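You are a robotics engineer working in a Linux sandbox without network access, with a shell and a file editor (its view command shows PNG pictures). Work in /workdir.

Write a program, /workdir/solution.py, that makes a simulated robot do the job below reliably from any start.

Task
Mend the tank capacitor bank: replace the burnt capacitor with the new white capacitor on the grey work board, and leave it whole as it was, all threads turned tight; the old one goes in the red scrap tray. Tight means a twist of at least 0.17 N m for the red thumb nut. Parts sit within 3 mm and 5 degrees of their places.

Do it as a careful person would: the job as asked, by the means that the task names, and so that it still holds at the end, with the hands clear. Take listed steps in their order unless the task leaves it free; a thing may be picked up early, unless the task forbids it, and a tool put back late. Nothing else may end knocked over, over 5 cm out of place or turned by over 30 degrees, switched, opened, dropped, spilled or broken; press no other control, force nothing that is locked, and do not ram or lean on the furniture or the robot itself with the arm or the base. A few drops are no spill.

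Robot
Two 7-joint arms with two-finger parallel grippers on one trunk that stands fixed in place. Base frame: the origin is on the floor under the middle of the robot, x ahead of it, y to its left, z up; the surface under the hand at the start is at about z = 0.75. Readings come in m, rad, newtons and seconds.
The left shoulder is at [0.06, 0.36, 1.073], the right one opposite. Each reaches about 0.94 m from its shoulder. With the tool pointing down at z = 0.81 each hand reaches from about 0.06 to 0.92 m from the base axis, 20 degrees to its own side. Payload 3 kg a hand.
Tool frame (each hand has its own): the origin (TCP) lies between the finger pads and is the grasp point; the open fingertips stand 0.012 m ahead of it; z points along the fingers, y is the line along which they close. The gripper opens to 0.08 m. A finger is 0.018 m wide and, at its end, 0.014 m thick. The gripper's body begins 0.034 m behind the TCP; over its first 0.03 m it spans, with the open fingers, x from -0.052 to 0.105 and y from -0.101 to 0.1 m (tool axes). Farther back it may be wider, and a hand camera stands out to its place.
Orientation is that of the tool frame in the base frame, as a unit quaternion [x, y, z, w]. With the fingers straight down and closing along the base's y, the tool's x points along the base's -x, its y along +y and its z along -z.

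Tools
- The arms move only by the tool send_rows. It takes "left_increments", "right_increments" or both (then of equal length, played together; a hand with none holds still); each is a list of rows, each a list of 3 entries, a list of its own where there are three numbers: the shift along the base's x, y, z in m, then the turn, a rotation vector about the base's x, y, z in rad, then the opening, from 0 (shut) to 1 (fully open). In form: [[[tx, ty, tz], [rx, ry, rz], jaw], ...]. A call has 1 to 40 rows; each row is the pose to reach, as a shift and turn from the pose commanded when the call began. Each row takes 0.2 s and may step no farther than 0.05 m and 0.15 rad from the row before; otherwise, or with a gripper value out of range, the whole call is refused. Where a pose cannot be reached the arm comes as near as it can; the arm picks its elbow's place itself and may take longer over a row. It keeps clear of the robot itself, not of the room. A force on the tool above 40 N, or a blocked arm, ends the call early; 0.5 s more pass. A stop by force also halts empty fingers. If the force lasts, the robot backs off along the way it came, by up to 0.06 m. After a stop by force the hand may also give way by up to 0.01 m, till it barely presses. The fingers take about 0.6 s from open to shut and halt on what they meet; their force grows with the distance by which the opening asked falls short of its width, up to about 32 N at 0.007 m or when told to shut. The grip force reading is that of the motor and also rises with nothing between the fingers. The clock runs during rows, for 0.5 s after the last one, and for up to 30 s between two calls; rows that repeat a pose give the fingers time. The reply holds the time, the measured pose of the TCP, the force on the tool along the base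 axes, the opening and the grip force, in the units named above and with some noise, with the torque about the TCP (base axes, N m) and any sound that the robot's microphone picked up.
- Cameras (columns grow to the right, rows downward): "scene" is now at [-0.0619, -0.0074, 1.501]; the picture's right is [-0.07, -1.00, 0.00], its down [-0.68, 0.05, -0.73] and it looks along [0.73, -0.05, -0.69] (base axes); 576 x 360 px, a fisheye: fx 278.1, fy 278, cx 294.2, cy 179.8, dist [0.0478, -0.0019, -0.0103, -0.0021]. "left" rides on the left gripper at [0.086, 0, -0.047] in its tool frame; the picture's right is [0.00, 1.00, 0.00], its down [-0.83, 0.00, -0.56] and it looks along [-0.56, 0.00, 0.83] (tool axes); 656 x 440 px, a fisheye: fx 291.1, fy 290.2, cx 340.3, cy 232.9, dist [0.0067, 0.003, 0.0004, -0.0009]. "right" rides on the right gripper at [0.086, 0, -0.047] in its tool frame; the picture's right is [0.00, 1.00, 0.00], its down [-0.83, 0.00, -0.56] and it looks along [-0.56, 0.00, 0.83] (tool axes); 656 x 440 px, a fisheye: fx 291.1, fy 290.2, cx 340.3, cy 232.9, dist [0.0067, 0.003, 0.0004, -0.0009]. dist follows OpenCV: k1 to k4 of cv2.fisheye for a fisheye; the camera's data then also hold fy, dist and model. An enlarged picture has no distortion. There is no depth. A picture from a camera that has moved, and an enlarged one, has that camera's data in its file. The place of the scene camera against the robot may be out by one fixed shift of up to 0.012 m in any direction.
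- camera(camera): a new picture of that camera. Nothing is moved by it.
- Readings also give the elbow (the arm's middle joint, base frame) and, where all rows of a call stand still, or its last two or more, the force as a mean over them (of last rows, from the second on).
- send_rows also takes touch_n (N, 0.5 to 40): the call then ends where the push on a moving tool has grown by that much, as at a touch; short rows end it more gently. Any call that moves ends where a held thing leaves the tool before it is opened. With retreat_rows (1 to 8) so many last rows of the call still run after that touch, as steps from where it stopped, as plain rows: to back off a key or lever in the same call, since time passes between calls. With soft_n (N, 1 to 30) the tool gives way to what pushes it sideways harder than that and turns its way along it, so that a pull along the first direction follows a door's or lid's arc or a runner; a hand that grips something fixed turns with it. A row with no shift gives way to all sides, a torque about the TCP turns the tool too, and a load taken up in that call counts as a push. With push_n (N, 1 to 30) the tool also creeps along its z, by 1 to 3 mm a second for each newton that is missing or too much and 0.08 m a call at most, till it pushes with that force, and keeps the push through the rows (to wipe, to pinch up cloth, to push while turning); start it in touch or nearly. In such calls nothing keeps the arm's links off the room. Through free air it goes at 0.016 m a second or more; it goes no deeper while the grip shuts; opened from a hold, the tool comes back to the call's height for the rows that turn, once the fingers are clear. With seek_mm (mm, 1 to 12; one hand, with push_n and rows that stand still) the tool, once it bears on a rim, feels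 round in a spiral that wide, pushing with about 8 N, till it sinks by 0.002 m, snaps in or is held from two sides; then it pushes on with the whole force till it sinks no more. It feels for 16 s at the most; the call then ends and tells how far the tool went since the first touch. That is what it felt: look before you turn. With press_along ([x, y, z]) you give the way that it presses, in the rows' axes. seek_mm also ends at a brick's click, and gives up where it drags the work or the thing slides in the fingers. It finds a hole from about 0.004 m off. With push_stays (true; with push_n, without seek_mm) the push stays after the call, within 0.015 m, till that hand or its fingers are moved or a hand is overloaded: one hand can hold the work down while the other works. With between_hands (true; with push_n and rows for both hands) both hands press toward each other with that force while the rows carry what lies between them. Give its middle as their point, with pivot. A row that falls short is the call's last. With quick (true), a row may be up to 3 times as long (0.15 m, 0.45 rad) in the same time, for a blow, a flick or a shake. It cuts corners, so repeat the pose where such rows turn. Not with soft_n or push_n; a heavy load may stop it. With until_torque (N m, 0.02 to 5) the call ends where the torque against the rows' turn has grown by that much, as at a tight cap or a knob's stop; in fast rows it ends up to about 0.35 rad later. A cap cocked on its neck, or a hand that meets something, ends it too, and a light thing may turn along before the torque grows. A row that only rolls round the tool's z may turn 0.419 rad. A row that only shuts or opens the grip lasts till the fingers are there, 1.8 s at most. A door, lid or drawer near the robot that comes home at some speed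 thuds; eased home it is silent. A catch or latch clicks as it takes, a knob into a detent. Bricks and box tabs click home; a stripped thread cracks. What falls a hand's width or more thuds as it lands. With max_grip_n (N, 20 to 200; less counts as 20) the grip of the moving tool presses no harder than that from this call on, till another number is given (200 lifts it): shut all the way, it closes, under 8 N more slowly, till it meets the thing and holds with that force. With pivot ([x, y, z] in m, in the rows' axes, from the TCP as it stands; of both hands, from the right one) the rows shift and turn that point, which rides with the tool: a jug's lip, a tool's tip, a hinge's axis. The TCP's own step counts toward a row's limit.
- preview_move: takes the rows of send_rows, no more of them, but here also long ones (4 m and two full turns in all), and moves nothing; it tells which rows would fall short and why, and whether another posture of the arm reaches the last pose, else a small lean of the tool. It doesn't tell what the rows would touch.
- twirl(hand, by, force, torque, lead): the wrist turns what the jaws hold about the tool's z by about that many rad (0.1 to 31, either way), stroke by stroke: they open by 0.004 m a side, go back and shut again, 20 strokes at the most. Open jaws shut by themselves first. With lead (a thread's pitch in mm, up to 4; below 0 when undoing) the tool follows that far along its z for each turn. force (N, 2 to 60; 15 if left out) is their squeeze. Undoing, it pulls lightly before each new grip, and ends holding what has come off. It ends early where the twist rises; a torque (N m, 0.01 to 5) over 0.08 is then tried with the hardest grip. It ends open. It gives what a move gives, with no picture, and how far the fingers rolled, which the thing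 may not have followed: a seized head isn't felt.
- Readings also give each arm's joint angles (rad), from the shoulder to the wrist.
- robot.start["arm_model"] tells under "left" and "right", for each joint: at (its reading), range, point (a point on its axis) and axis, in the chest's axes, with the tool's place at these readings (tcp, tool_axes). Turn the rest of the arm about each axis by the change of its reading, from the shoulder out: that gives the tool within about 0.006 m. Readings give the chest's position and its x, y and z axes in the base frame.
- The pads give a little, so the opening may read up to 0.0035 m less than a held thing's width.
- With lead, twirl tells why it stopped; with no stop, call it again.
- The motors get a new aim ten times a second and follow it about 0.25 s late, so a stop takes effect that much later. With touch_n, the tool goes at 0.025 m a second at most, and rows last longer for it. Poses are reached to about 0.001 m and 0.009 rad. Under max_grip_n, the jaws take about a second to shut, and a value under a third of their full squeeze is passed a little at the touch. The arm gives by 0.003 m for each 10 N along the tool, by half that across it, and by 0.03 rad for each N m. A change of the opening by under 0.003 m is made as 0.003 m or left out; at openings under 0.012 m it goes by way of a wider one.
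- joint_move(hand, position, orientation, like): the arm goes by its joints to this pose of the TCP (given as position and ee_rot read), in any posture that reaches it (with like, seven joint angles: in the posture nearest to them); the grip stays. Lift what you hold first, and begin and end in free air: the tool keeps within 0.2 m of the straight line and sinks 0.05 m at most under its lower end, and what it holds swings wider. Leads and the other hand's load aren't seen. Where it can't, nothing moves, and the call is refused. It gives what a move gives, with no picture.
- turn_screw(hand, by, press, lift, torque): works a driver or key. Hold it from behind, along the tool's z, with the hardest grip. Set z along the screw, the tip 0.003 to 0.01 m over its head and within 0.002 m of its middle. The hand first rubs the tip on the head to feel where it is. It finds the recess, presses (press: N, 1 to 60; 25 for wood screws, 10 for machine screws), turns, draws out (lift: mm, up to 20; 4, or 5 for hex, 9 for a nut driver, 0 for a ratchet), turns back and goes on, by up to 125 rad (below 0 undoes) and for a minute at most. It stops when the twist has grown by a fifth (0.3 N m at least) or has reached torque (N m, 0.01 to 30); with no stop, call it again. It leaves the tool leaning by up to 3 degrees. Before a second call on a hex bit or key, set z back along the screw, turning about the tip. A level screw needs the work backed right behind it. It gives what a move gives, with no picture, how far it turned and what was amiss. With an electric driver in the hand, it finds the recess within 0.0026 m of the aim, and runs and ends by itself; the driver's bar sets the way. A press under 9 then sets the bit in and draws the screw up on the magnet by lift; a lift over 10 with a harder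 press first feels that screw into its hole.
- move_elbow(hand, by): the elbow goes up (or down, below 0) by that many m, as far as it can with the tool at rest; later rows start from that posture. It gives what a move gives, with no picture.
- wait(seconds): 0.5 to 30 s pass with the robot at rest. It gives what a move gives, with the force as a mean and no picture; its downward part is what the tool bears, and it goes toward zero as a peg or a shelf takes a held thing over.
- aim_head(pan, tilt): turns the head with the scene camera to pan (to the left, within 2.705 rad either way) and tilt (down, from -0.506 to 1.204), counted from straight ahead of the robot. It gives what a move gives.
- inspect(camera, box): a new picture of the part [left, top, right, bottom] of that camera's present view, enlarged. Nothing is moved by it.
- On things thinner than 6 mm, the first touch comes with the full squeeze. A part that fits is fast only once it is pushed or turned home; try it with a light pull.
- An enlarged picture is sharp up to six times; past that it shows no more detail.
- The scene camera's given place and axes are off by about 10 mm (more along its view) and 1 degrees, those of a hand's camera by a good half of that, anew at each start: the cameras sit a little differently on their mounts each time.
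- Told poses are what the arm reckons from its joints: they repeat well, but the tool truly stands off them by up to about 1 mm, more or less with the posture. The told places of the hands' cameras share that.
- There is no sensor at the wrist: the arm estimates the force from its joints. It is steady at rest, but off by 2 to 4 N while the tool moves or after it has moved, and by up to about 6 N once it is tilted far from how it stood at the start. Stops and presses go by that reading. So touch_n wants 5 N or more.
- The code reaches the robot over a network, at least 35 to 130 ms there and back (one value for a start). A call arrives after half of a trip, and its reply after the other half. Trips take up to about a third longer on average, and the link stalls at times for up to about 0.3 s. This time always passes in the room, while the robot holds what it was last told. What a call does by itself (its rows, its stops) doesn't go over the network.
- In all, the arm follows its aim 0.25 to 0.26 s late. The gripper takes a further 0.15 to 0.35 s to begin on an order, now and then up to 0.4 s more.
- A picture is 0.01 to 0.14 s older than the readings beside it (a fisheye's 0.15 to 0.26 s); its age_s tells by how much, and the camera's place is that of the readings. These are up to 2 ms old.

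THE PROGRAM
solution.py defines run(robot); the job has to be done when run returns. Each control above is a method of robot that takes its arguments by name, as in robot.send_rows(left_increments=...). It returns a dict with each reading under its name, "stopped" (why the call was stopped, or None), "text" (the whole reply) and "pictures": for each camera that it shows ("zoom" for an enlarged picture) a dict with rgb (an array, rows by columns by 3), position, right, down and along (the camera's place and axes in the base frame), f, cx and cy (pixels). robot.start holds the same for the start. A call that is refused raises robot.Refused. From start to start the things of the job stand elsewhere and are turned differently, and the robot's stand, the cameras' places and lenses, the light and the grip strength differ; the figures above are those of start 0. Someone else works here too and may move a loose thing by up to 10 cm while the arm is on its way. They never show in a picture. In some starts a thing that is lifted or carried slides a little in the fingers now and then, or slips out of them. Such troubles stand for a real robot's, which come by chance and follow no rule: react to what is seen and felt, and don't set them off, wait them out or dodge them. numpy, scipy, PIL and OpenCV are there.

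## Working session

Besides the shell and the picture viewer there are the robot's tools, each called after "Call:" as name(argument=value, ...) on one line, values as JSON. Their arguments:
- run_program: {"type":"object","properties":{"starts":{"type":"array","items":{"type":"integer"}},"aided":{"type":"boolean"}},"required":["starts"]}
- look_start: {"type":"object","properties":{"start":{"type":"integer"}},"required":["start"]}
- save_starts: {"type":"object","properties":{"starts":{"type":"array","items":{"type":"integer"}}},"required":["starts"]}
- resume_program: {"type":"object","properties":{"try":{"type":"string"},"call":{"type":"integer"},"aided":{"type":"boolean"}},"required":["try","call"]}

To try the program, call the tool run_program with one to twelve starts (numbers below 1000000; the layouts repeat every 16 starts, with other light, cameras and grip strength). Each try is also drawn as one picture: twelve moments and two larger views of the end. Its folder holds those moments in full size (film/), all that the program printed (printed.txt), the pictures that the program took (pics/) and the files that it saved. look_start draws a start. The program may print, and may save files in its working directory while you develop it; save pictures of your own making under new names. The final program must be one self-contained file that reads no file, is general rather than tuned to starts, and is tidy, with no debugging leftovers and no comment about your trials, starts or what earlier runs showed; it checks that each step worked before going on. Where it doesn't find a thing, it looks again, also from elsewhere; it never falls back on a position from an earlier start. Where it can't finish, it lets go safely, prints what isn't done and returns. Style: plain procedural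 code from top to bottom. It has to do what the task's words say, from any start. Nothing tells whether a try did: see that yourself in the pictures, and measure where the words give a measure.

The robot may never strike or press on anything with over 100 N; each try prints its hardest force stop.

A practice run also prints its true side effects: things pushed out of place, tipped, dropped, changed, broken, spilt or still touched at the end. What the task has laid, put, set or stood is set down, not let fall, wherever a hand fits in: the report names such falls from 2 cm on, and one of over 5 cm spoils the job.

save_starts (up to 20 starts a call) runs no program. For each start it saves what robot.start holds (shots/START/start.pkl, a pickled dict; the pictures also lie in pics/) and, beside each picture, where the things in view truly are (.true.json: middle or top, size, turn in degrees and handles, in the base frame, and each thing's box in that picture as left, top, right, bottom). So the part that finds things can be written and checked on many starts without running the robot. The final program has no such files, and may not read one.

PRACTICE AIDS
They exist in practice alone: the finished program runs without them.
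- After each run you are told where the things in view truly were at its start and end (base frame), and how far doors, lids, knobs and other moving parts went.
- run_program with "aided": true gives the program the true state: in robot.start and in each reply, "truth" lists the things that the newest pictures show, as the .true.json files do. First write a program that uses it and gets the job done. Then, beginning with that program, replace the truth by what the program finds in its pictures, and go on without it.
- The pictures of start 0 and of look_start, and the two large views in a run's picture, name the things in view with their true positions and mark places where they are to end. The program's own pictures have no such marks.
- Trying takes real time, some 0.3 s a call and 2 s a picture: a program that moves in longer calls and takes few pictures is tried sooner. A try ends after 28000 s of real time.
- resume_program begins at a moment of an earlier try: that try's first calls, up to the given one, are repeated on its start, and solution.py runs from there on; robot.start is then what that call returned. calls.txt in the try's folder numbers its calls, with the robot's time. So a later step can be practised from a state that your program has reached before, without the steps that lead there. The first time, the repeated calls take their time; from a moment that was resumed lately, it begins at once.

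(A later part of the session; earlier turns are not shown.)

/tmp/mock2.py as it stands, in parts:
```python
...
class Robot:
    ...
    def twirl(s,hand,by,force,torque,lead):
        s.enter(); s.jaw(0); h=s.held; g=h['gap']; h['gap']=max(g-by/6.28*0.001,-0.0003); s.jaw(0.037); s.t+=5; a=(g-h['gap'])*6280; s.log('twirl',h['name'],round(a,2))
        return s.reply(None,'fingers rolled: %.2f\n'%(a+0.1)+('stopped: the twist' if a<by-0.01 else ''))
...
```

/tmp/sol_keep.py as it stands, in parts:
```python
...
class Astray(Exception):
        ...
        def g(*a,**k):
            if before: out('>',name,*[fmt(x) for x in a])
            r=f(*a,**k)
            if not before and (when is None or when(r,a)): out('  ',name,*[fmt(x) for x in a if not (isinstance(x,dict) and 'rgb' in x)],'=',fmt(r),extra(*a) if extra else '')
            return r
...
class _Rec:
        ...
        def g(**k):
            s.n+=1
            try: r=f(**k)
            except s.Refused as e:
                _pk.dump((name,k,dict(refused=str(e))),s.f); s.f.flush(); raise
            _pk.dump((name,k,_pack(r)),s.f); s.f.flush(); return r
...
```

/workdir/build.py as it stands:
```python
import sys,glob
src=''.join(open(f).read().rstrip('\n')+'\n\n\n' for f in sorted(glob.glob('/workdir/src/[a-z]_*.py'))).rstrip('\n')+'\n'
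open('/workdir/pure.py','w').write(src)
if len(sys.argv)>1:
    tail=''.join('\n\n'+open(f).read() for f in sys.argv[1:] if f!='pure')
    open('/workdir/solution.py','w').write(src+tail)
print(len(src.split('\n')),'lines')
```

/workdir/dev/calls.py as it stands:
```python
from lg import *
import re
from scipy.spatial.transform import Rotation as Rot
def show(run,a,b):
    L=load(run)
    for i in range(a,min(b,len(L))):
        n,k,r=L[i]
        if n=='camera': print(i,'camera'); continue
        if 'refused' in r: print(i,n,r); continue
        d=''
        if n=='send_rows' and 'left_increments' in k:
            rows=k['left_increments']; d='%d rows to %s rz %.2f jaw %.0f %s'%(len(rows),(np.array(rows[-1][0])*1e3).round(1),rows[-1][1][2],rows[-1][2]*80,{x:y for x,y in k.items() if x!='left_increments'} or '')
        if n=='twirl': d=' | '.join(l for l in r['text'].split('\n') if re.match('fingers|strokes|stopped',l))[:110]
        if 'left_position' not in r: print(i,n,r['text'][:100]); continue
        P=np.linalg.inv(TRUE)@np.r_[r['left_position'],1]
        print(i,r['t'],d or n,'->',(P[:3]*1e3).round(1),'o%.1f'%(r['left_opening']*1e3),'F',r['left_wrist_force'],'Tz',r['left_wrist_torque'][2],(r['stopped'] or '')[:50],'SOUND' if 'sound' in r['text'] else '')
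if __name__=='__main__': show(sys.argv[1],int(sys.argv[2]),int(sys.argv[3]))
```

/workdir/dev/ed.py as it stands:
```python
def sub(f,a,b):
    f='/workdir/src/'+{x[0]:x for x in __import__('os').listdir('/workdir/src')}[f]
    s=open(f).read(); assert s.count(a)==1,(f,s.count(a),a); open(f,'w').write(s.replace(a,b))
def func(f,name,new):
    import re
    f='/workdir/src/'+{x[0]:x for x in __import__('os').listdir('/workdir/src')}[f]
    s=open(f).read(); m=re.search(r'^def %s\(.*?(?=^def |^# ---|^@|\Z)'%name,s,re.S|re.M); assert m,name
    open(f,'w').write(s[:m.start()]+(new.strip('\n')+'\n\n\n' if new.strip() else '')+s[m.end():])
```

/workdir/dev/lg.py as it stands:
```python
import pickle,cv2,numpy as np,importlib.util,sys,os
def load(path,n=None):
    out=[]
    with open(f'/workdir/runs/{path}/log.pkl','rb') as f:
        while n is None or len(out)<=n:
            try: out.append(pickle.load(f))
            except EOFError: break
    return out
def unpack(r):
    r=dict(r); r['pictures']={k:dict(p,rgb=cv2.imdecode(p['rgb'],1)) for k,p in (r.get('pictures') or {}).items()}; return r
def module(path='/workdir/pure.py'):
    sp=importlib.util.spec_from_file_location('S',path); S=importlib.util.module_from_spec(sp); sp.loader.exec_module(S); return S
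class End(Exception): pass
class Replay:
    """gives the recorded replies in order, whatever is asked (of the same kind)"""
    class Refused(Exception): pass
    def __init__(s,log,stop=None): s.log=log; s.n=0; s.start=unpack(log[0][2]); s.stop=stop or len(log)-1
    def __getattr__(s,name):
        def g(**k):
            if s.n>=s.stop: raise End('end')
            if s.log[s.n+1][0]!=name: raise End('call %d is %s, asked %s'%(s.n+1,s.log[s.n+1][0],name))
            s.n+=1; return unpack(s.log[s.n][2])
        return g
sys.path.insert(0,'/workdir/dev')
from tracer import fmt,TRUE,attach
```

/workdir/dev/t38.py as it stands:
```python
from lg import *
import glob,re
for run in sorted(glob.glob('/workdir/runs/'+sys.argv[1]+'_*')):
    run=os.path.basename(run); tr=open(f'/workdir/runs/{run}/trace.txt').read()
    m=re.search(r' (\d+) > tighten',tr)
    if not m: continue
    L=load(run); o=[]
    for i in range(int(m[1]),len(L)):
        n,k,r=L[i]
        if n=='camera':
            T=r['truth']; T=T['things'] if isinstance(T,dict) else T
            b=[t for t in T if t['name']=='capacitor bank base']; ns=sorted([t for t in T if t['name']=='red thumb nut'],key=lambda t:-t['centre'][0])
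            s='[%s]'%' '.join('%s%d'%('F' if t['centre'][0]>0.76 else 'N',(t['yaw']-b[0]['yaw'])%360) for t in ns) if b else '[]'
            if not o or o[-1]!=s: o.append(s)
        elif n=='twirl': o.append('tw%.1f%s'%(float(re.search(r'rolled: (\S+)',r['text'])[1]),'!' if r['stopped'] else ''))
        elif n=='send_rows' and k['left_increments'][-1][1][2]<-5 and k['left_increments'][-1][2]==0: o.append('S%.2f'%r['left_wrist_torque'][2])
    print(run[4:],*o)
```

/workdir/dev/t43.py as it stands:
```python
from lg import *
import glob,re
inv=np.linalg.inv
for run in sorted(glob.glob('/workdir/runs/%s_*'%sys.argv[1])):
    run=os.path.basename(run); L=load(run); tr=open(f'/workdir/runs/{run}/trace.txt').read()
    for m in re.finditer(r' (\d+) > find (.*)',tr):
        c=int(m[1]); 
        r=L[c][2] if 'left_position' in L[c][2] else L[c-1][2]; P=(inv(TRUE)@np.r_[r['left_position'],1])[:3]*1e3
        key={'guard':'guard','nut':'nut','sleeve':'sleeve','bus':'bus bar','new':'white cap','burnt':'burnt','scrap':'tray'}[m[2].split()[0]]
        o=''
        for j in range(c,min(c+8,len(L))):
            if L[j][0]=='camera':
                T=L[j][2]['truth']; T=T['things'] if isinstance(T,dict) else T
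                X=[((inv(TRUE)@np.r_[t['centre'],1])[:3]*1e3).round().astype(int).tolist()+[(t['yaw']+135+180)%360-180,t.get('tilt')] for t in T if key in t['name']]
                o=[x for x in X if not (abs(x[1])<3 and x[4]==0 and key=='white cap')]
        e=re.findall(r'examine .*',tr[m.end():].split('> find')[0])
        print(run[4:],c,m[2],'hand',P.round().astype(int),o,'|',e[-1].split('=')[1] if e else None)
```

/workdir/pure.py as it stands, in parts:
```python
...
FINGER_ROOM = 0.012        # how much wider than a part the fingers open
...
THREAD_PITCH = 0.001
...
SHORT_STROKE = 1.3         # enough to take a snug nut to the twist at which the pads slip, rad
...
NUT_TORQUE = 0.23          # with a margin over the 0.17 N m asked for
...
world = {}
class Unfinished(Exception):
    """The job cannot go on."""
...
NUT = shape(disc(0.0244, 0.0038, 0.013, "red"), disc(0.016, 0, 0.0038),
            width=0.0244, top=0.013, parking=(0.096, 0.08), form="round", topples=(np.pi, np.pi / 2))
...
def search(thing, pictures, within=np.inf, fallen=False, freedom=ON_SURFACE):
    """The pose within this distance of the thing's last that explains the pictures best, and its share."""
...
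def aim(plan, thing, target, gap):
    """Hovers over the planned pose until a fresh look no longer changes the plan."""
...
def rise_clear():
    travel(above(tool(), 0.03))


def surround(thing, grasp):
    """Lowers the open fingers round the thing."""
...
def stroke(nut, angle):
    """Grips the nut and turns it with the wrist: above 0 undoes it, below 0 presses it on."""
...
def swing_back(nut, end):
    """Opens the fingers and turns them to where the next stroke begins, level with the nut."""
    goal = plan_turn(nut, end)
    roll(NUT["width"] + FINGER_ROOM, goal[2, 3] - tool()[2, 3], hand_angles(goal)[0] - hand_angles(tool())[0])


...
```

```bash
cd /workdir/dev; python3 calls.py 022_start67 352 403 | cut -c1-210; echo; python3 calls.py 022_start60 172 181 | cut -c1-210
```

```text
352 666.4 3 rows to [-0.1  0.3  9.8] rz 0.00 jaw 36  -> [ 82.7  -3.  141.2] o36.4 F [-0.8, 1.0, -0.6] Tz -0.21  
353 camera
354 670.9 19 rows to [-119.4 -116.4   -0.3] rz -2.09 jaw 36  -> [-84.1  -0.9 140.8] o36.4 F [-0.7, 1.6, -0.2] Tz 0.02  
355 camera
356 672.3 3 rows to [-0.6  0.7 -9.9] rz -0.00 jaw 36  -> [-84.4   0.6 131.1] o36.4 F [-0.9, 0.3, -0.7] Tz 0.07  
357 674.3 7 rows to [  0.    0.  -30.2] rz 0.00 jaw 36 {'touch_n': 7} -> [-84.2   0.6 100.3] o36.4 F [-0.8, 0.0, -0.8] Tz -0.08  
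358 676.5 6 rows to [-0.  -0.  -1.2] rz -1.30 jaw 0  -> [-83.2   0.4 101. ] o23.9 F [3.5, -0.5, 2.6] Tz 0.09  
359 679.0 6 rows to [-0.  -0.  -0.3] rz 1.30 jaw 36  -> [-83.7   0.8  99. ] o35.9 F [0.0, -0.1, -0.9] Tz -0.16  
360 706.7 fingers rolled: 3.735 | strokes: 4 | stopped: the twist at the wrist rose to the torque asked for -> [-83.7  -0.   98.9] o37.4 F [-1.6, 0.3, -0.5] Tz -0.08 the twist at the wrist rose to the torque as
361 708.6 6 rows to [0.  0.  1.8] rz 1.35 jaw 36  -> [-83.3   0.7 100.5] o37.4 F [-1.6, 0.3, -2.0] Tz 0.04  
362 710.8 6 rows to [-0.  -0.  -1.2] rz -1.30 jaw 0  -> [-84.1  -0.3 100.7] o23.9 F [-0.5, 0.4, 2.4] Tz 0.26  
363 712.8 6 rows to [-0.  -0.  -0.2] rz 1.29 jaw 36  -> [-83.9  -0.   99. ] o36.9 F [-1.6, 0.6, -1.1] Tz -0.06  
364 725.5 fingers rolled: 0.017 | strokes: 2 | stopped: the twist at the wrist rose to the torque asked for -> [-83.8  -0.1  99.3] o37.4 F [-1.9, 1.4, -1.2] Tz 0.12 the twist at the wrist rose to the torque ask
365 726.7 3 rows to [ 0.  0. 30.] rz 0.00 jaw 36  -> [-83.5   0.6 129.3] o37.4 F [-1.0, 1.4, 0.6] Tz -0.13  
366 728.7 7 rows to [118.  118.8  12.1] rz 0.25 jaw 36  -> [ 84.    1.1 141.2] o37.4 F [-1.9, 0.3, 0.5] Tz -0.06  
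367 camera
368 730.0 3 rows to [-0.1 -0.1 -9.8] rz 0.00 jaw 36  -> [ 84.    0.8 131.8] o37.4 F [-1.1, 1.8, 1.1] Tz 0.2  
369 732.0 7 rows to [  0.    0.  -30.4] rz -0.00 jaw 36 {'touch_n': 7} -> [ 83.7   1.1 101.3] o37.4 F [-0.8, 0.9, 0.9] Tz 0.04  
370 734.2 6 rows to [-0.  -0.  -1.2] rz -1.30 jaw 0  -> [ 84.1   1.3 101.2] o23.7 F [-3.9, 3.2, 0.9] Tz 0.13  
371 736.4 6 rows to [-0. -0. -0.] rz 1.29 jaw 36  -> [83.4  1.1 99.7] o36.7 F [-1.6, 0.9, -0.9] Tz 0.25  
372 766.5 fingers rolled: 3.386 | strokes: 4 | stopped: the twist at the wrist rose to the torque asked for -> [84.2  1.2 99.3] o37.7 F [-1.2, 2.1, -0.7] Tz -0.03 the twist at the wrist rose to the torque asked
373 768.1 5 rows to [0.  0.  1.9] rz 0.85 jaw 36  -> [ 84.1   0.7 101.4] o37.7 F [-0.3, 0.8, -0.9] Tz -0.37  
374 770.3 6 rows to [-0.  -0.  -1.2] rz -1.30 jaw 0  -> [ 83.7   0.9 100.4] o23.4 F [-1.1, -1.4, 0.9] Tz 0.08  
375 772.5 6 rows to [0.  0.  0.6] rz 1.30 jaw 36  -> [ 84.3   1.  100.7] o36.4 F [-1.5, -0.2, -0.2] Tz -0.19  
376 786.1 fingers rolled: 0.227 | strokes: 2 | stopped: the twist at the wrist rose to the torque asked for -> [ 84.5   0.9 100.7] o37.4 F [-1.5, -1.6, 0.0] Tz 0.0 the twist at the wrist rose to the torque aske
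377 787.3 3 rows to [0.  0.  0.3] rz 0.24 jaw 36  -> [ 84.6   1.1 101.6] o37.4 F [-0.4, 1.0, -0.4] Tz 0.06  
378 789.9 6 rows to [-0.  -0.  -1.2] rz -1.30 jaw 0  -> [ 83.7   0.6 100.2] o23.4 F [0.7, -2.4, 0.5] Tz 0.03  
379 792.1 6 rows to [0.  0.  0.6] rz 1.30 jaw 36  -> [ 84.3   0.8 100.7] o36.4 F [-0.8, 0.5, -1.0] Tz -0.21  
380 806.1 fingers rolled: 0.244 | strokes: 2 | stopped: the twist at the wrist rose to the torque asked for -> [ 84.6   1.  100.6] o37.4 F [-1.5, 0.1, 0.1] Tz -0.13 the twist at the wrist rose to the torque ask
381 807.4 3 rows to [0.  0.  0.2] rz 0.25 jaw 36  -> [ 84.8   1.1 100.5] o37.4 F [-1.8, 0.1, -1.8] Tz -0.13  
382 809.5 6 rows to [-0.  -0.  -1.2] rz -1.30 jaw 0  -> [84.6  1.2 99.8] o23.4 F [-0.2, -1.3, -0.6] Tz 0.13  
383 811.7 6 rows to [0.  0.  0.8] rz 1.30 jaw 36  -> [ 84.4   1.  100.3] o36.4 F [-1.7, 0.3, -1.1] Tz 0.12  
384 825.4 fingers rolled: 0.227 | strokes: 2 | stopped: the twist at the wrist rose to the torque asked for -> [ 84.3   1.4 100.5] o37.4 F [-0.4, 0.1, -1.9] Tz -0.16 the twist at the wrist rose to the torque as
385 826.6 3 rows to [0.  0.  0.1] rz 0.24 jaw 36  -> [ 84.4   1.4 100.4] o37.4 F [-0.3, 0.9, -0.2] Tz 0.0  
386 828.8 6 rows to [-0.  -0.  -1.2] rz -1.30 jaw 0  -> [84.1  1.3 99.8] o23.7 F [0.7, -0.5, -0.3] Tz 0.14  
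387 831.0 6 rows to [0.  0.  0.6] rz 1.29 jaw 36  -> [ 84.4   1.  100.3] o36.4 F [-1.2, 1.6, -0.1] Tz -0.11  
388 844.8 fingers rolled: 0.262 | strokes: 2 | stopped: the twist at the wrist rose to the torque asked for -> [ 84.4   1.3 100.5] o37.4 F [-0.8, 0.0, -0.3] Tz -0.04 the twist at the wrist rose to the torque as
389 846.0 3 rows to [-0.  -0.  -0.1] rz 0.25 jaw 36  -> [ 84.2   1.3 100.4] o37.4 F [-1.9, 1.1, -1.8] Tz 0.05  
390 848.2 6 rows to [-0.  -0.  -1.2] rz -1.30 jaw 0  -> [84.5  1.2 99.7] o23.7 F [-1.1, 0.5, 1.4] Tz 0.04  
391 851.3 6 rows to [0.  0.  0.7] rz 1.29 jaw 36  -> [84.5  1.5 99.4] o36.4 F [-0.8, 1.2, -1.3] Tz -0.08  
392 865.1 fingers rolled: 0.209 | strokes: 2 | stopped: the twist at the wrist rose to the torque asked for -> [84.4  1.3 99.7] o37.4 F [-1.3, 0.5, -0.9] Tz 0.0 the twist at the wrist rose to the torque asked f
393 866.4 3 rows to [0.  0.  0.7] rz 0.24 jaw 36  -> [ 84.2   1.3 100.3] o37.4 F [-0.8, 0.3, -1.2] Tz -0.08  
394 868.8 6 rows to [-0.  -0.  -1.2] rz -1.30 jaw 0  -> [84.6  1.3 99.7] o23.4 F [-2.0, 0.7, 0.1] Tz 0.24  
395 870.8 6 rows to [0.  0.  0.7] rz 1.30 jaw 36  -> [84.5  0.9 99.5] o36.4 F [-1.0, 0.9, -0.5] Tz -0.2  
396 884.5 fingers rolled: 0.209 | strokes: 2 | stopped: the twist at the wrist rose to the torque asked for -> [84.6  1.  99.5] o37.4 F [-0.7, 1.0, -0.8] Tz -0.04 the twist at the wrist rose to the torque asked
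397 885.7 3 rows to [0.  0.  0.9] rz 0.25 jaw 36  -> [ 84.5   0.8 100.6] o37.4 F [-1.8, 0.1, -0.6] Tz 0.02  
398 887.9 6 rows to [-0.  -0.  -1.2] rz -1.30 jaw 0  -> [ 83.9   0.6 100.1] o23.7 F [-3.0, 1.2, 1.9] Tz 0.17  
399 890.3 6 rows to [0.  0.  0.3] rz 1.29 jaw 36  -> [84.3  0.8 99.6] o36.4 F [-1.6, 0.8, -0.8] Tz 0.11  
400 904.0 fingers rolled: 0.209 | strokes: 2 | stopped: the twist at the wrist rose to the torque asked for -> [84.5  0.8 99.6] o37.4 F [0.4, 2.1, -1.2] Tz 0.09 the twist at the wrist rose to the torque asked f
401 905.2 3 rows to [0.  0.  0.8] rz 0.25 jaw 36  -> [ 84.4   0.8 100.6] o37.4 F [-1.4, 0.7, -1.0] Tz -0.03  
402 906.5 3 rows to [ 0.  0. 30.] rz 0.00 jaw 36  -> [ 84.1   0.4 130.9] o37.4 F [-1.6, 0.6, -0.3] Tz 0.05  

172 344.2 2 rows to [0. 0. 5.] rz 0.00 jaw 0 {'touch_n': 15} -> [-70.3  71.6  46.4] o24.8 F [0.2, -0.4, 0.7] Tz -0.08  
173 347.4 10 rows to [ 78.1 -12.5  29.4] rz -0.93 jaw 34  -> [-24.4   7.   76.5] o33.8 F [0.0, 0.1, 1.3] Tz -0.03  
174 348.4 1 rows to [0. 0. 0.] rz 0.00 jaw 0  -> [-24.4   7.   76.5] o24.2 F [0.2, 0.1, 1.4] Tz -0.04  
175 349.6 3 rows to [ 9.8 -0.9 -0.6] rz -0.12 jaw 0  -> [-18.   -0.2  75.4] o24.0 F [0.8, -0.9, 1.2] Tz 0.13  
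176 camera
177 351.1 3 rows to [ 0.1 -0.5 -9.5] rz -0.01 jaw 0  -> [-15.4  -2.   74.3] o24.0 F [1.1, 2.4, 13.2] Tz 0.0  
178 352.5 3 rows to [-3.  -1.1 -8.4] rz 0.00 jaw 0  -> [-15.2  -1.9  74.1] o24.0 F [3.9, 5.5, 24.1] Tz -0.04  
179 353.7 3 rows to [-3.1 -1.3 -8.2] rz 0.00 jaw 0  -> [-14.7  -2.3  72.8] o24.4 F [9.5, 7.6, 33.7] Tz 0.04  
180 357.7 17 rows to [-127.7  -10.4  -16.9] rz 1.04 jaw 0  -> [-123.5   78.6   51.5] o24.4 F [-5.6, -1.5, 36.5] Tz -0.05  
```

```bash
cd /workdir/dev; cat > t70.py <<'EOF'
import re,glob,numpy as np
# slides: grip at lift against grip at the last track_load, and the gap at the touch
for f in sorted(glob.glob('/workdir/runs/0[12]*_*/trace.txt')):
    g0=None
    for l in open(f):
        m=re.search(r'lift (.*) = None grip \[(.*)\]',l)
        if m: name=m[1]; g0=g=np.array(m[2].split(),float)
        m=re.search(r'track_load = None grip \[(.*)\]',l)
        if m and g0 is not None: g=np.array(m[1].split(),float)
        m=re.search(r'sink \S+ 0.008 = (\S+)',l)
        if m and g0 is not None:
            gap=float(m[1])*1e3
            if abs(g[2]-g0[2])>2.5 or abs(gap+g[2]-g0[2])>3.2: print(f.split('/')[3][1:].replace('_start','.'),name[:7],'seen %.1f gap %.1f'%(g[2]-g0[2],gap),end=' | ')
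            g0=None
EOF
python3 t70.py; echo; for b in 018 021 022; do python3 t38.py $b | sed 's/\[[^]]*\]//g; s/  */ /g'; done
```

```text
12.13 bus bar seen 0.5 gap 29.9 | 12.2 burnt c seen 14.3 gap -0.8 | 12.4 guard seen 0.4 gap 15.9 | 12.7 sleeve  seen 0.1 gap 34.8 | 12.7 nut 1 seen -1.0 gap 7.2 | 12.9 nut 1 seen 0.7 gap 8.0 | 13.16 bus bar seen 0.4 gap 12.7 | 13.16 guard seen 0.1 gap 16.3 | 13.21 bus bar seen -0.8 gap 31.5 | 13.21 guard seen 0.0 gap 17.0 | 13.22 guard seen 0.1 gap 15.6 | 16.16 bus bar seen 1.6 gap 37.3 | 16.16 bus bar seen -2.8 gap 37.9 | 16.17 new cap seen 0.0 gap 5.3 | 16.21 guard seen 0.0 gap 18.2 | 16.22 bus bar seen 0.7 gap 37.4 | 16.24 guard seen 4.0 gap -0.3 | 16.30 guard seen 0.0 gap 17.8 | 16.34 guard seen -0.2 gap 17.0 | 16.35 burnt c seen -3.4 gap 3.1 | 16.35 nut 1 seen -0.1 gap 7.5 | 16.36 bus bar seen 1.9 gap 36.9 | 16.36 nut 2 seen -0.3 gap 6.4 | 17.5 nut 1 seen -0.5 gap -2.7 | 17.9 nut 1 seen -0.3 gap 4.1 | 18.45 guard seen 5.8 gap 16.2 | 18.46 bus bar seen 0.0 gap 18.3 | 18.48 sleeve  seen 0.3 gap 34.6 | 18.48 nut 2 seen 0.3 gap 4.9 | 18.49 guard seen 0.2 gap 17.2 | 18.51 guard seen 0.8 gap 15.5 | 18.52 bus bar seen 0.9 gap 32.1 | 18.54 nut 2 seen 0.7 gap 6.7 | 18.55 bus bar seen -0.1 gap 30.2 | 19.2 burnt c seen 0.0 gap 3.6 | 19.2 bus bar seen -0.8 gap 12.3 | 19.3 nut 1 seen -0.6 gap 5.3 | 21.0 nut 2 seen 3.6 gap -0.5 | 21.1 bus bar seen 2.6 gap 0.0 | 21.1 guard seen 0.9 gap 16.5 | 21.1 nut 2 seen 0.4 gap 4.8 | 21.15 new cap seen 0.0 gap 5.7 | 21.4 new cap seen 0.8 gap 6.5 | 21.7 guard seen 0.1 gap 16.2 | 21.7 nut 2 seen 0.3 gap 5.1 | 22.56 bus bar seen 0.1 gap 19.2 | 22.59 bus bar seen 0.3 gap 13.0 | 22.59 guard seen 1.0 gap 16.5 | 22.59 nut 2 seen -0.6 gap 6.4 | 22.64 bus bar seen 2.7 gap 0.2 | 
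start44 tw3.7! tw0.0! tw3.4! tw0.0! tw0.4! tw0.0!
start45 tw3.7! tw0.0! tw3.4! tw0.0! tw0.0!
start46 tw3.8! tw0.0! tw3.4! tw0.2! tw0.2! tw0.0! tw0.4! tw0.4! tw0.0!
start47 tw4.5 tw4.5 tw0.3! tw0.0! tw4.0! tw0.0! tw0.0!
start48 tw3.8! tw0.0! tw3.8! tw0.0! tw0.0!
start49 tw3.8! tw0.0! tw3.4! tw0.0! tw0.0!
start51 tw4.5 tw4.5 tw0.0! tw1.5! tw0.0! tw0.0!
start52 tw3.7! tw0.0! tw3.4! tw0.0! tw0.0!
start53 tw4.5 tw0.0! tw3.4! tw0.0! tw0.0!
start54 tw3.7! tw0.0! tw3.5! tw0.0! tw0.3! tw0.3! tw0.0!
start55 tw4.5 tw3.9! tw0.0! tw3.4! tw0.0! tw0.0!
start0 tw3.9! tw0.0! tw4.0! tw0.0! tw0.0!
start1 tw3.9! tw0.0! tw4.0! tw0.0! tw0.0!
start10 tw3.7! tw0.0! tw3.4! tw0.0! tw0.3! tw0.0!
start7 tw4.5 tw3.7! tw0.0! tw4.0! tw0.0! tw0.2! tw0.3! tw0.0!
start56 tw3.9! tw0.0! tw3.4! tw0.0! tw0.0!
start58 tw4.5 tw0.5! tw0.0! tw4.0! tw0.0! tw0.0!
start59 tw3.7! tw0.0! tw4.0! tw0.0! tw0.0!
start61 tw3.7! tw0.0! tw4.0! tw0.0! tw0.0!
start62 tw4.5 tw0.0! tw0.0! tw0.0!
start66 tw4.5 tw3.7! tw0.0! tw4.0! tw0.0! tw0.0!
start67 tw3.7! tw0.0! tw3.4! tw0.2! tw0.2! tw0.2! tw0.3! tw0.2! tw0.2! tw0.2!
```

```bash
cd /workdir; for s in 57 65; do echo == $s; grep -v "track_bank\|track_load" runs/022_start$s/trace.txt | grep "guard" | grep -v "search\|track " | sed -n '/find guard/,$p' | head -14| cut -c1-150; done; cat /tmp/snap022.txt
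```

```text
== 57
 370.9 205 > find guard
 381.8 211    examine guard <-5.3 75.3 -0.3 y-0.7 l0.0> = True <1.4 79.3 13.3 y-0.7 l1.4> loose
 401.0 213    aim plan_grasp guard (0,0.081) 0.05 = <1.3 79.0 30.8 y89.3 l0.3> 
 408.8 218    lift guard = None grip [ 0.6 -0.  17.1]
 415.3 223 > find guard
 426.2 229    examine guard <-5.1 71.6 -0.3 y6.6 l0.0> = True <2.5 73.4 15.0 y5.6 l0.9> loose
 445.5 231    aim plan_grasp guard (0,0.081) 0.05 = <2.5 73.3 37.8 y95.6 l0.1> 
 452.8 237 > find guard
 464.0 243    examine guard <-5.1 65.4 -0.3 y6.9 l0.0> = True <2.8 73.6 15.2 y5.6 l0.9> loose
 482.6 245    aim plan_grasp guard (0,0.081) 0.05 = <2.7 73.4 38.0 y95.6 l0.2> 
 490.0 251 > find guard
 501.2 257    examine guard <-5.2 66.0 -0.3 y6.7 l0.0> = True <2.6 73.5 14.8 y5.6 l1.0> loose
 520.6 259    aim plan_grasp guard (0,0.081) 0.05 = <2.6 73.3 37.6 y95.6 l0.0> 
 527.8 265 > find guard
== 65
 200.3 81 > find guard
 223.6 91    examine guard <-29.6 114.7 -6.2 y66.0 l0.0> = True <-19.6 136.9 10.0 y66.2 l37.8> loose
 245.4 97    aim plan_grasp guard parked 0.05 = <-28.6 140.8 27.6 y156.1 l30.1> 
 254.5 104 > find guard
 267.3 110    examine guard <-20.9 129.2 -6.2 y66.2 l0.0> = True <-19.5 136.8 10.3 y66.2 l38.0> loose
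 285.1 115    aim plan_grasp guard parked 0.05 = <-28.6 140.7 27.9 y-24.0 l38.7> 
 294.4 122 > find guard
 309.8 129    examine guard <-21.0 128.7 -6.2 y66.2 l0.0> = True <-19.5 137.1 10.2 y66.2 l37.9> loose
 333.7 135    aim plan_grasp guard parked 0.05 = <-28.5 141.1 27.8 y156.1 l30.1> 
 343.0 142 > find guard
 356.0 148    examine guard <-21.6 128.4 -6.2 y66.2 l0.0> = True <-19.6 136.9 10.2 y66.2 l37.8> loose
 379.5 154    aim plan_grasp guard parked 0.05 = <-28.6 140.8 27.8 y156.0 l30.1> 
 389.1 161 > find guard
 402.1 167    examine guard <-21.0 128.5 -6.2 y66.2 l0.0> = True <-19.5 136.7 10.4 y66.2 l37.9> loose
replay ended: call 220 is send_rows, asked camera
022_start57 219 344
```

```bash
cd /workdir/dev; python3 calls.py 022_start57 231 238 | cut -c1-190; python3 calls.py 022_start65 97 105 | cut -c1-190; python3 - <<'EOF'
from lg import *
ims=[]
for run,cs in (('022_start57',(227,229,231)),('022_start65',(89,91,97))):
    L=load(run,max(cs)); ims.append(np.hstack([unpack(L[c][2])['pictures']['left']['rgb'][...,::-1] for c in cs]))
    T=L[cs[0]][2]['truth']; T=T['things'] if isinstance(T,dict) else T
    print([{k:v for k,v in t.items() if k!='box'} for t in T if 'guard' in t['name']])
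cv2.imwrite('/tmp/v.png',np.vstack(ims))
EOF
```

```text
231 camera
232 446.9 3 rows to [  0.2   0.8 -19.6] rz -0.00 jaw 62  -> [ 3.2 74.2 68.3] o61.6 F [0.3, 0.5, 0.1] Tz -0.03  
233 448.9 7 rows to [  0.    0.  -30.5] rz 0.00 jaw 62 {'touch_n': 7} -> [ 2.8 73.6 37.6] o61.6 F [0.5, -0.2, -0.7] Tz -0.01  
234 450.2 1 rows to [0. 0. 0.] rz 0.00 jaw 0  -> [ 2.8 73.6 37.7] o0.0 F [0.5, -0.1, -0.8] Tz -0.02  
235 451.6 1 rows to [0. 0. 0.] rz 0.00 jaw 62  -> [ 2.7 73.5 37.7] o62.3 F [0.5, -0.1, -0.8] Tz -0.02  
236 452.8 3 rows to [ 0.  0. 30.] rz 0.00 jaw 62  -> [ 2.8 73.9 67.8] o62.3 F [0.1, -0.3, -1.4] Tz -0.06  
237 454.9 wait -> [ 2.8 73.8 67.7] o62.3 F [0.0, -0.2, -1.4] Tz -0.06  
97 preview_move every row is in reach
98 246.8 3 rows to [-11.3  -4.7  -9.9] rz 0.00 jaw 62  -> [-39.8 145.9  79.4] o62.4 F [2.5, 2.3, 1.5] Tz -0.03  
99 248.8 7 rows to [  0.    0.  -30.1] rz -0.00 jaw 62 {'touch_n': 7} -> [-39.7 145.3  49. ] o62.4 F [2.7, 0.4, 1.6] Tz 0.19  
100 250.4 5 rows to [ 11.    4.7 -21.4] rz 0.00 jaw 62 {'touch_n': 8} -> [-28.7 141.1  27.9] o62.4 F [-0.5, 0.2, 2.3] Tz 0.13  
101 251.7 1 rows to [0. 0. 0.] rz 0.00 jaw 0  -> [-28.5 141.2  27.8] o0.0 F [-0.5, 0.4, 2.3] Tz 0.13  
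102 253.1 1 rows to [0. 0. 0.] rz 0.00 jaw 62  -> [-28.5 141.2  27.8] o61.6 F [-0.4, 0.3, 2.2] Tz 0.12  
103 254.5 4 rows to [ 0.   0.  41.2] rz 0.00 jaw 62  -> [-28.6 141.5  69.1] o61.6 F [1.4, 0.5, -1.2] Tz -0.15  
104 256.6 wait -> [-28.6 141.4  69. ] o61.6 F [1.3, 0.6, -1.2] Tz -0.16  
[{'name': 'yellow guard', 'centre': [0.713, 0.11, 0.765], 'size': [0.196, 0.034, 0.019], 'yaw': -129.0, 'tilt': 180, 'foot_top_z': [0.756, 0.775]}]Traceback (most recent call last):
  File "<stdin>", line 4, in <module>
KeyError: 'left'
```

View /tmp/v.png

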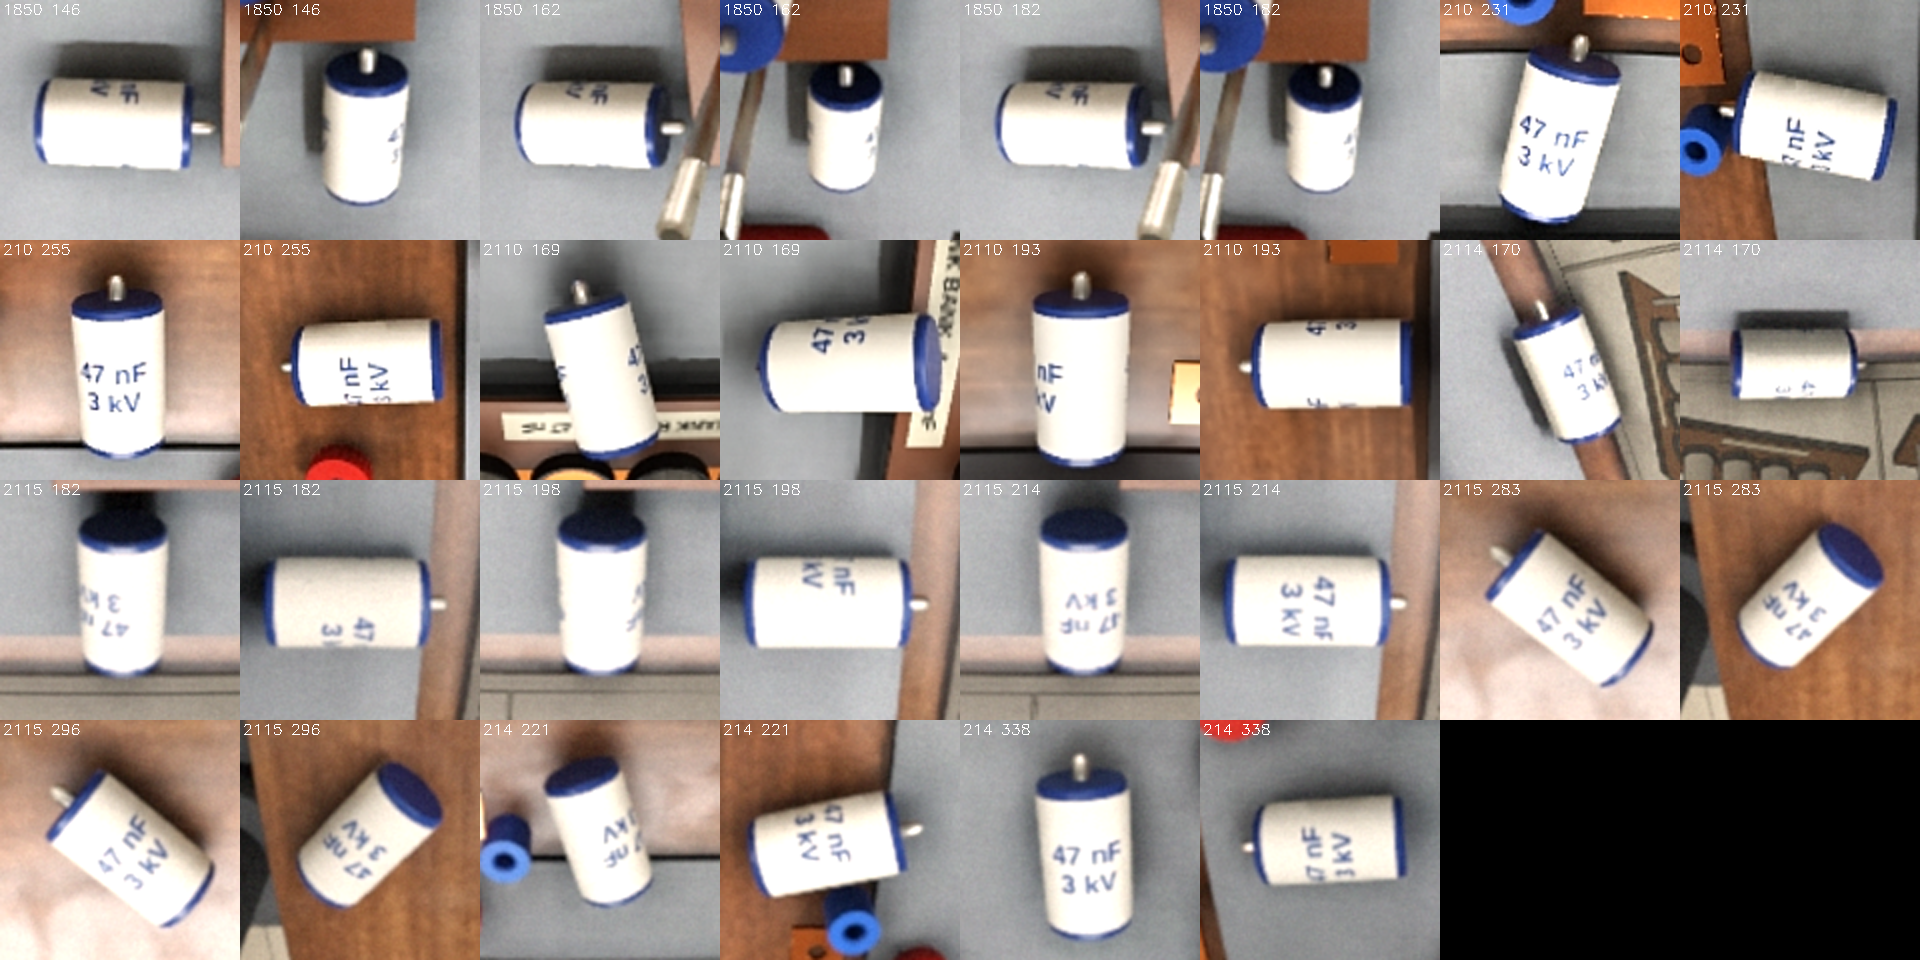

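```bash
cd /workdir/dev; python3 - <<'EOF'
from lg import *
ims=[]
for run,cs in (('022_start57',(227,229,231)),('022_start65',(89,91,93))):
    L=load(run,max(cs)+5); cs=[[i for i in range(c,c+5) if L[i][0]=='camera'][0] for c in cs]; print(cs)
    ims.append(np.hstack([unpack(L[c][2])['pictures']['left']['rgb'][...,::-1] for c in cs]))
    T=L[cs[0]][2]['truth']; T=T['things'] if isinstance(T,dict) else T
    print([{k:v for k,v in t.items() if k!='box'} for t in T if 'guard' in t['name']])
cv2.imwrite('/tmp/v2.png',np.vstack(ims))
EOF
python3 t43.py 016 | grep -i guard | cut -c1-140;  python3 t43.py 017 | grep -i guard| cut -c1-140; python3 t43.py 021 | grep -i guard| cut -c1-140;  python3 t43.py 019 | grep -i guard| cut -c1-140
```

```text
[227, 229, 231]
[{'name': 'yellow guard', 'centre': [0.713, 0.11, 0.765], 'size': [0.196, 0.034, 0.019], 'yaw': -129.0, 'tilt': 180, 'foot_top_z': [0.756, 0.775]}]
[89, 91, 96]
[{'name': 'yellow guard', 'centre': [0.657, 0.141, 0.762], 'size': [0.196, 0.034, 0.019], 'yaw': -69.0, 'tilt': 143, 'foot_top_z': [0.744, 0.78]}]
start17 79 guard hand [  1  -2 152] [[0, -1, 90, 0.0, 0]] |  True <1.2 -1.9 81.1 y-0.1 l0.0> (0,0.081)
start39 231 guard hand [  0  74 161] [[-6, 128, 5, 9.0, 124]] | None
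start12 80 guard hand [  1  32 160] [[1, -1, 90, 0.0, 0]] |  True <1.4 -0.5 80.7 y0.1 l0.0> (0,0.081)
start8 103 guard hand [ -1 157 160] [[-2, 166, 3, 0.0, 0]] |  True <-2.5 165.6 -6.1 y0.4 l0.0> parked
start9 133 guard hand [ -1  61 160] [[0, 59, 19, 11.0, 15]] |  True <-0.7 55.1 9.9 y11.3 l16.1> parked
start0 132 guard hand [  0 157 159] [[1, 163, 3, 1.0, 0]] |  True <-0.2 163.8 -6.1 y1.0 l0.0> loose
start10 85 guard hand [ -1 156  56] [[-2, 158, 3, 0.0, 0]] |  True <-2.5 158.0 -5.9 y0.6 l0.0> loose
start2 80 guard hand [  0 159  89] [[0, 157, 3, 0.0, 0]] |  True <0.2 158.1 -7.1 y-0.0 l0.0> loose
```

View /tmp/v2.png

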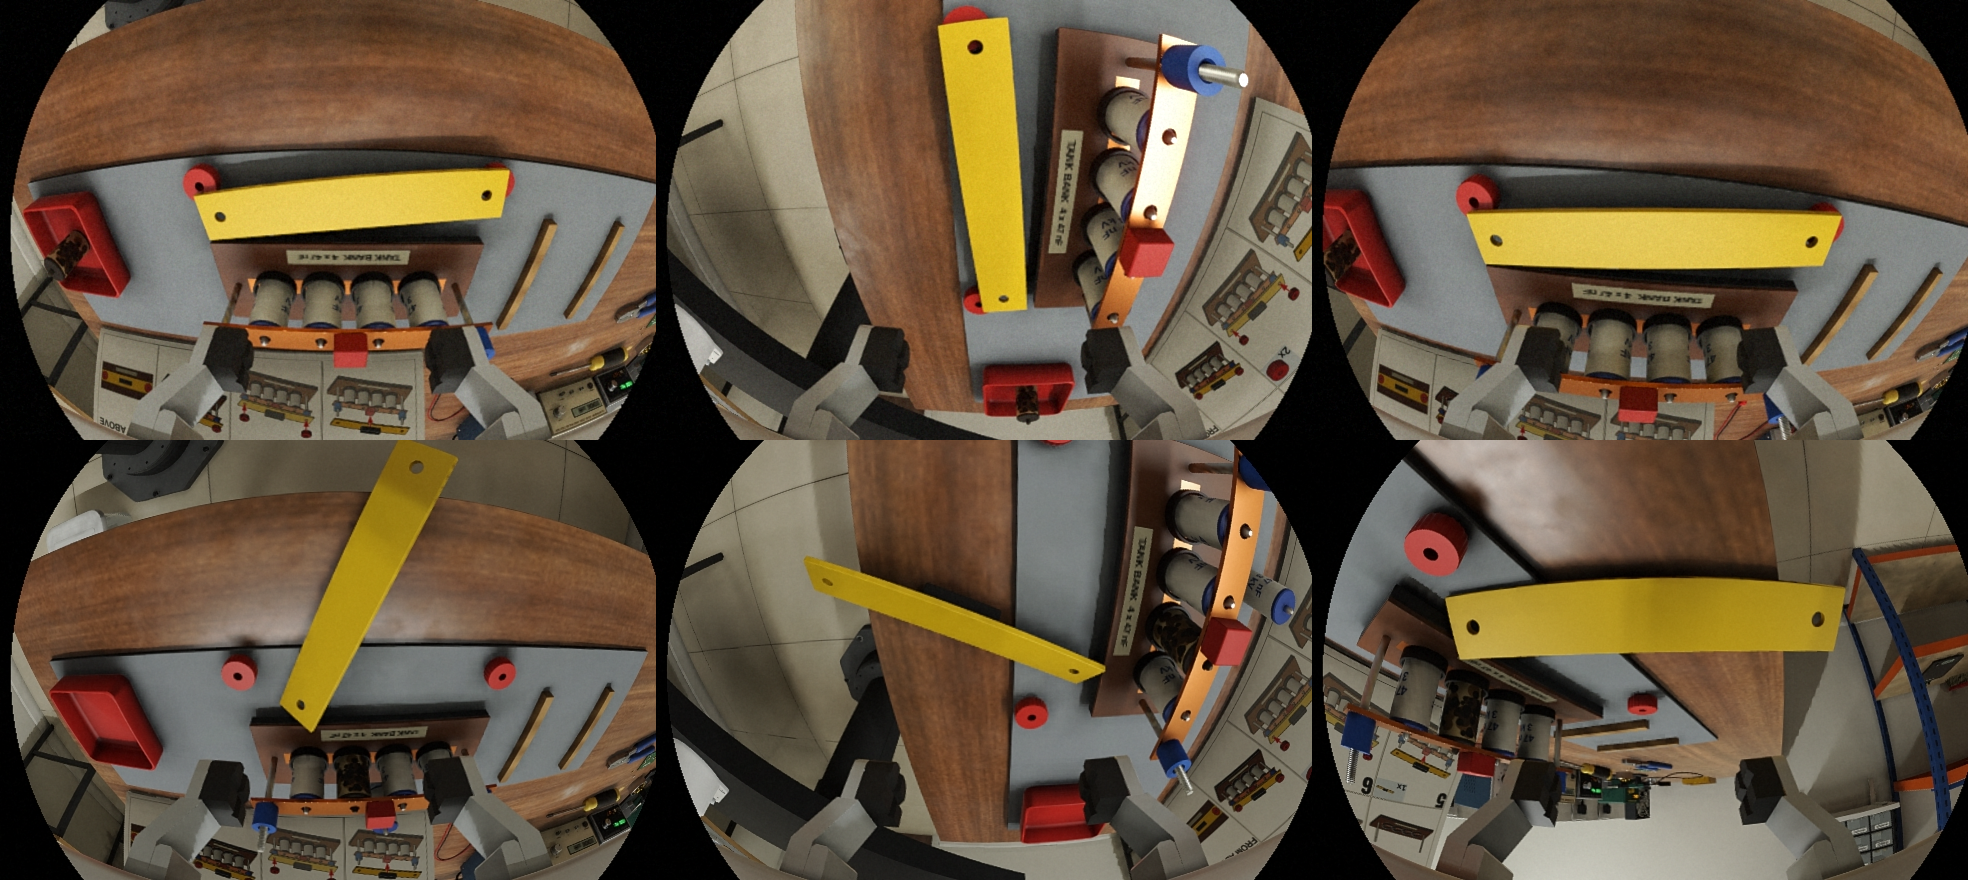

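```bash
cd /workdir; python3 - <<'EOF'
exec(open('/workdir/dev/ed.py').read())
func('f','tighten','''
def twist_home():
    """Twists the nut up to the torque, and gives how far the fingers rolled till then; inf if it never came."""
    reply = world["reading"] = world["robot"].twirl(
        hand="left", by=4.5, force=60, torque=NUT_TORQUE, lead=THREAD_PITCH * 1000)
    rolled = re.search(r"fingers rolled: (\\S+)", reply["text"])
    return abs(float(rolled[1])) if rolled and "stopped:" in reply["text"] else np.inf


def tighten(nut):
    """Turns the nut until it no longer gives under the twist asked for."""
    world["opening"] = NUT["width"] + FINGER_ROOM
    surround(nut, aim(plan_turn, nut, 0.3, 0.04))
    rolled = np.inf
    for _ in range(8):
        stroke(nut, -SHORT_STROKE)
        swing_back(nut, 0.3)
        before, rolled = rolled, twist_home()
        # On a tight nut the fingers roll hardly at all, or a little each time where the pads slip.
        if rolled < 0.15 or max(before, rolled) < 0.55:
            rise_clear()
            return
        swing_back(nut, 0.3)
    rise_clear()
    raise Unfinished(f"the {nut['name']} does not get tight")
''')
EOF
python3 build.py; awk 'length>110{print FILENAME":"FNR": "length}' src/*.py
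python3 - <<'EOF'
import re,glob
for d in sorted(glob.glob('/workdir/runs/02[12]_*')):
    L=open(d+'/trace.txt').read().splitlines(); P=open(d+'/printed.txt').read()
    dropped=set(re.findall(r'Looking for the (.*?) again: it slipped',P))
    for i,l in enumerate(L):
        m=re.search(r'> find (.*)',l)
        if m and m[1].strip() not in dropped: print(d[-11:],l.strip(),'|',L[i-1].strip()[:110])
        if '> refind' in l: print(d[-11:],l)
    s=[float(x) for x in re.findall(r'search burnt capacitor \(pic\) = \(<-?\d+.\d -?\d+.\d [345].\d y\S+ l0.0>,(\S+)\)',' '.join(L))]
    t=re.findall(r'track burnt capacitor = (\w+) .*> (\S+)',"\n".join(L))
    if s or t: print('    ',d[-11:],s[:2],t[:2])
EOF
```

```text
1518 lines
src/f_handle.py:244: 112
     /021_start1 [0.3182] [('False', '0.3182')]
     021_start15 [] [('False', '0.1962')]
     /021_start4 [0.1577] [('True', '0.3076'), ('False', '0.1577')]
     /021_start6 [0.48] [('False', '0.2383')]
022_start58 409.0 222 > find sleeve 2 | 406.8 219    aim plan_grasp sleeve 2 (0.084,0.063) 0.05 = <35.3 128.3 14.1 y90.3 l0.0>
022_start60 255.4 113 > find sleeve 1 | 255.4 113    track sleeve 1 = False <-32.1 120.0 -5.9 y0.3 l0.0> 0.4
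022_start60 284.7 132 > find sleeve 2 | 284.7 132    track sleeve 2 = False <32.5 119.2 -5.5 y0.1 l0.0> 0.4
```

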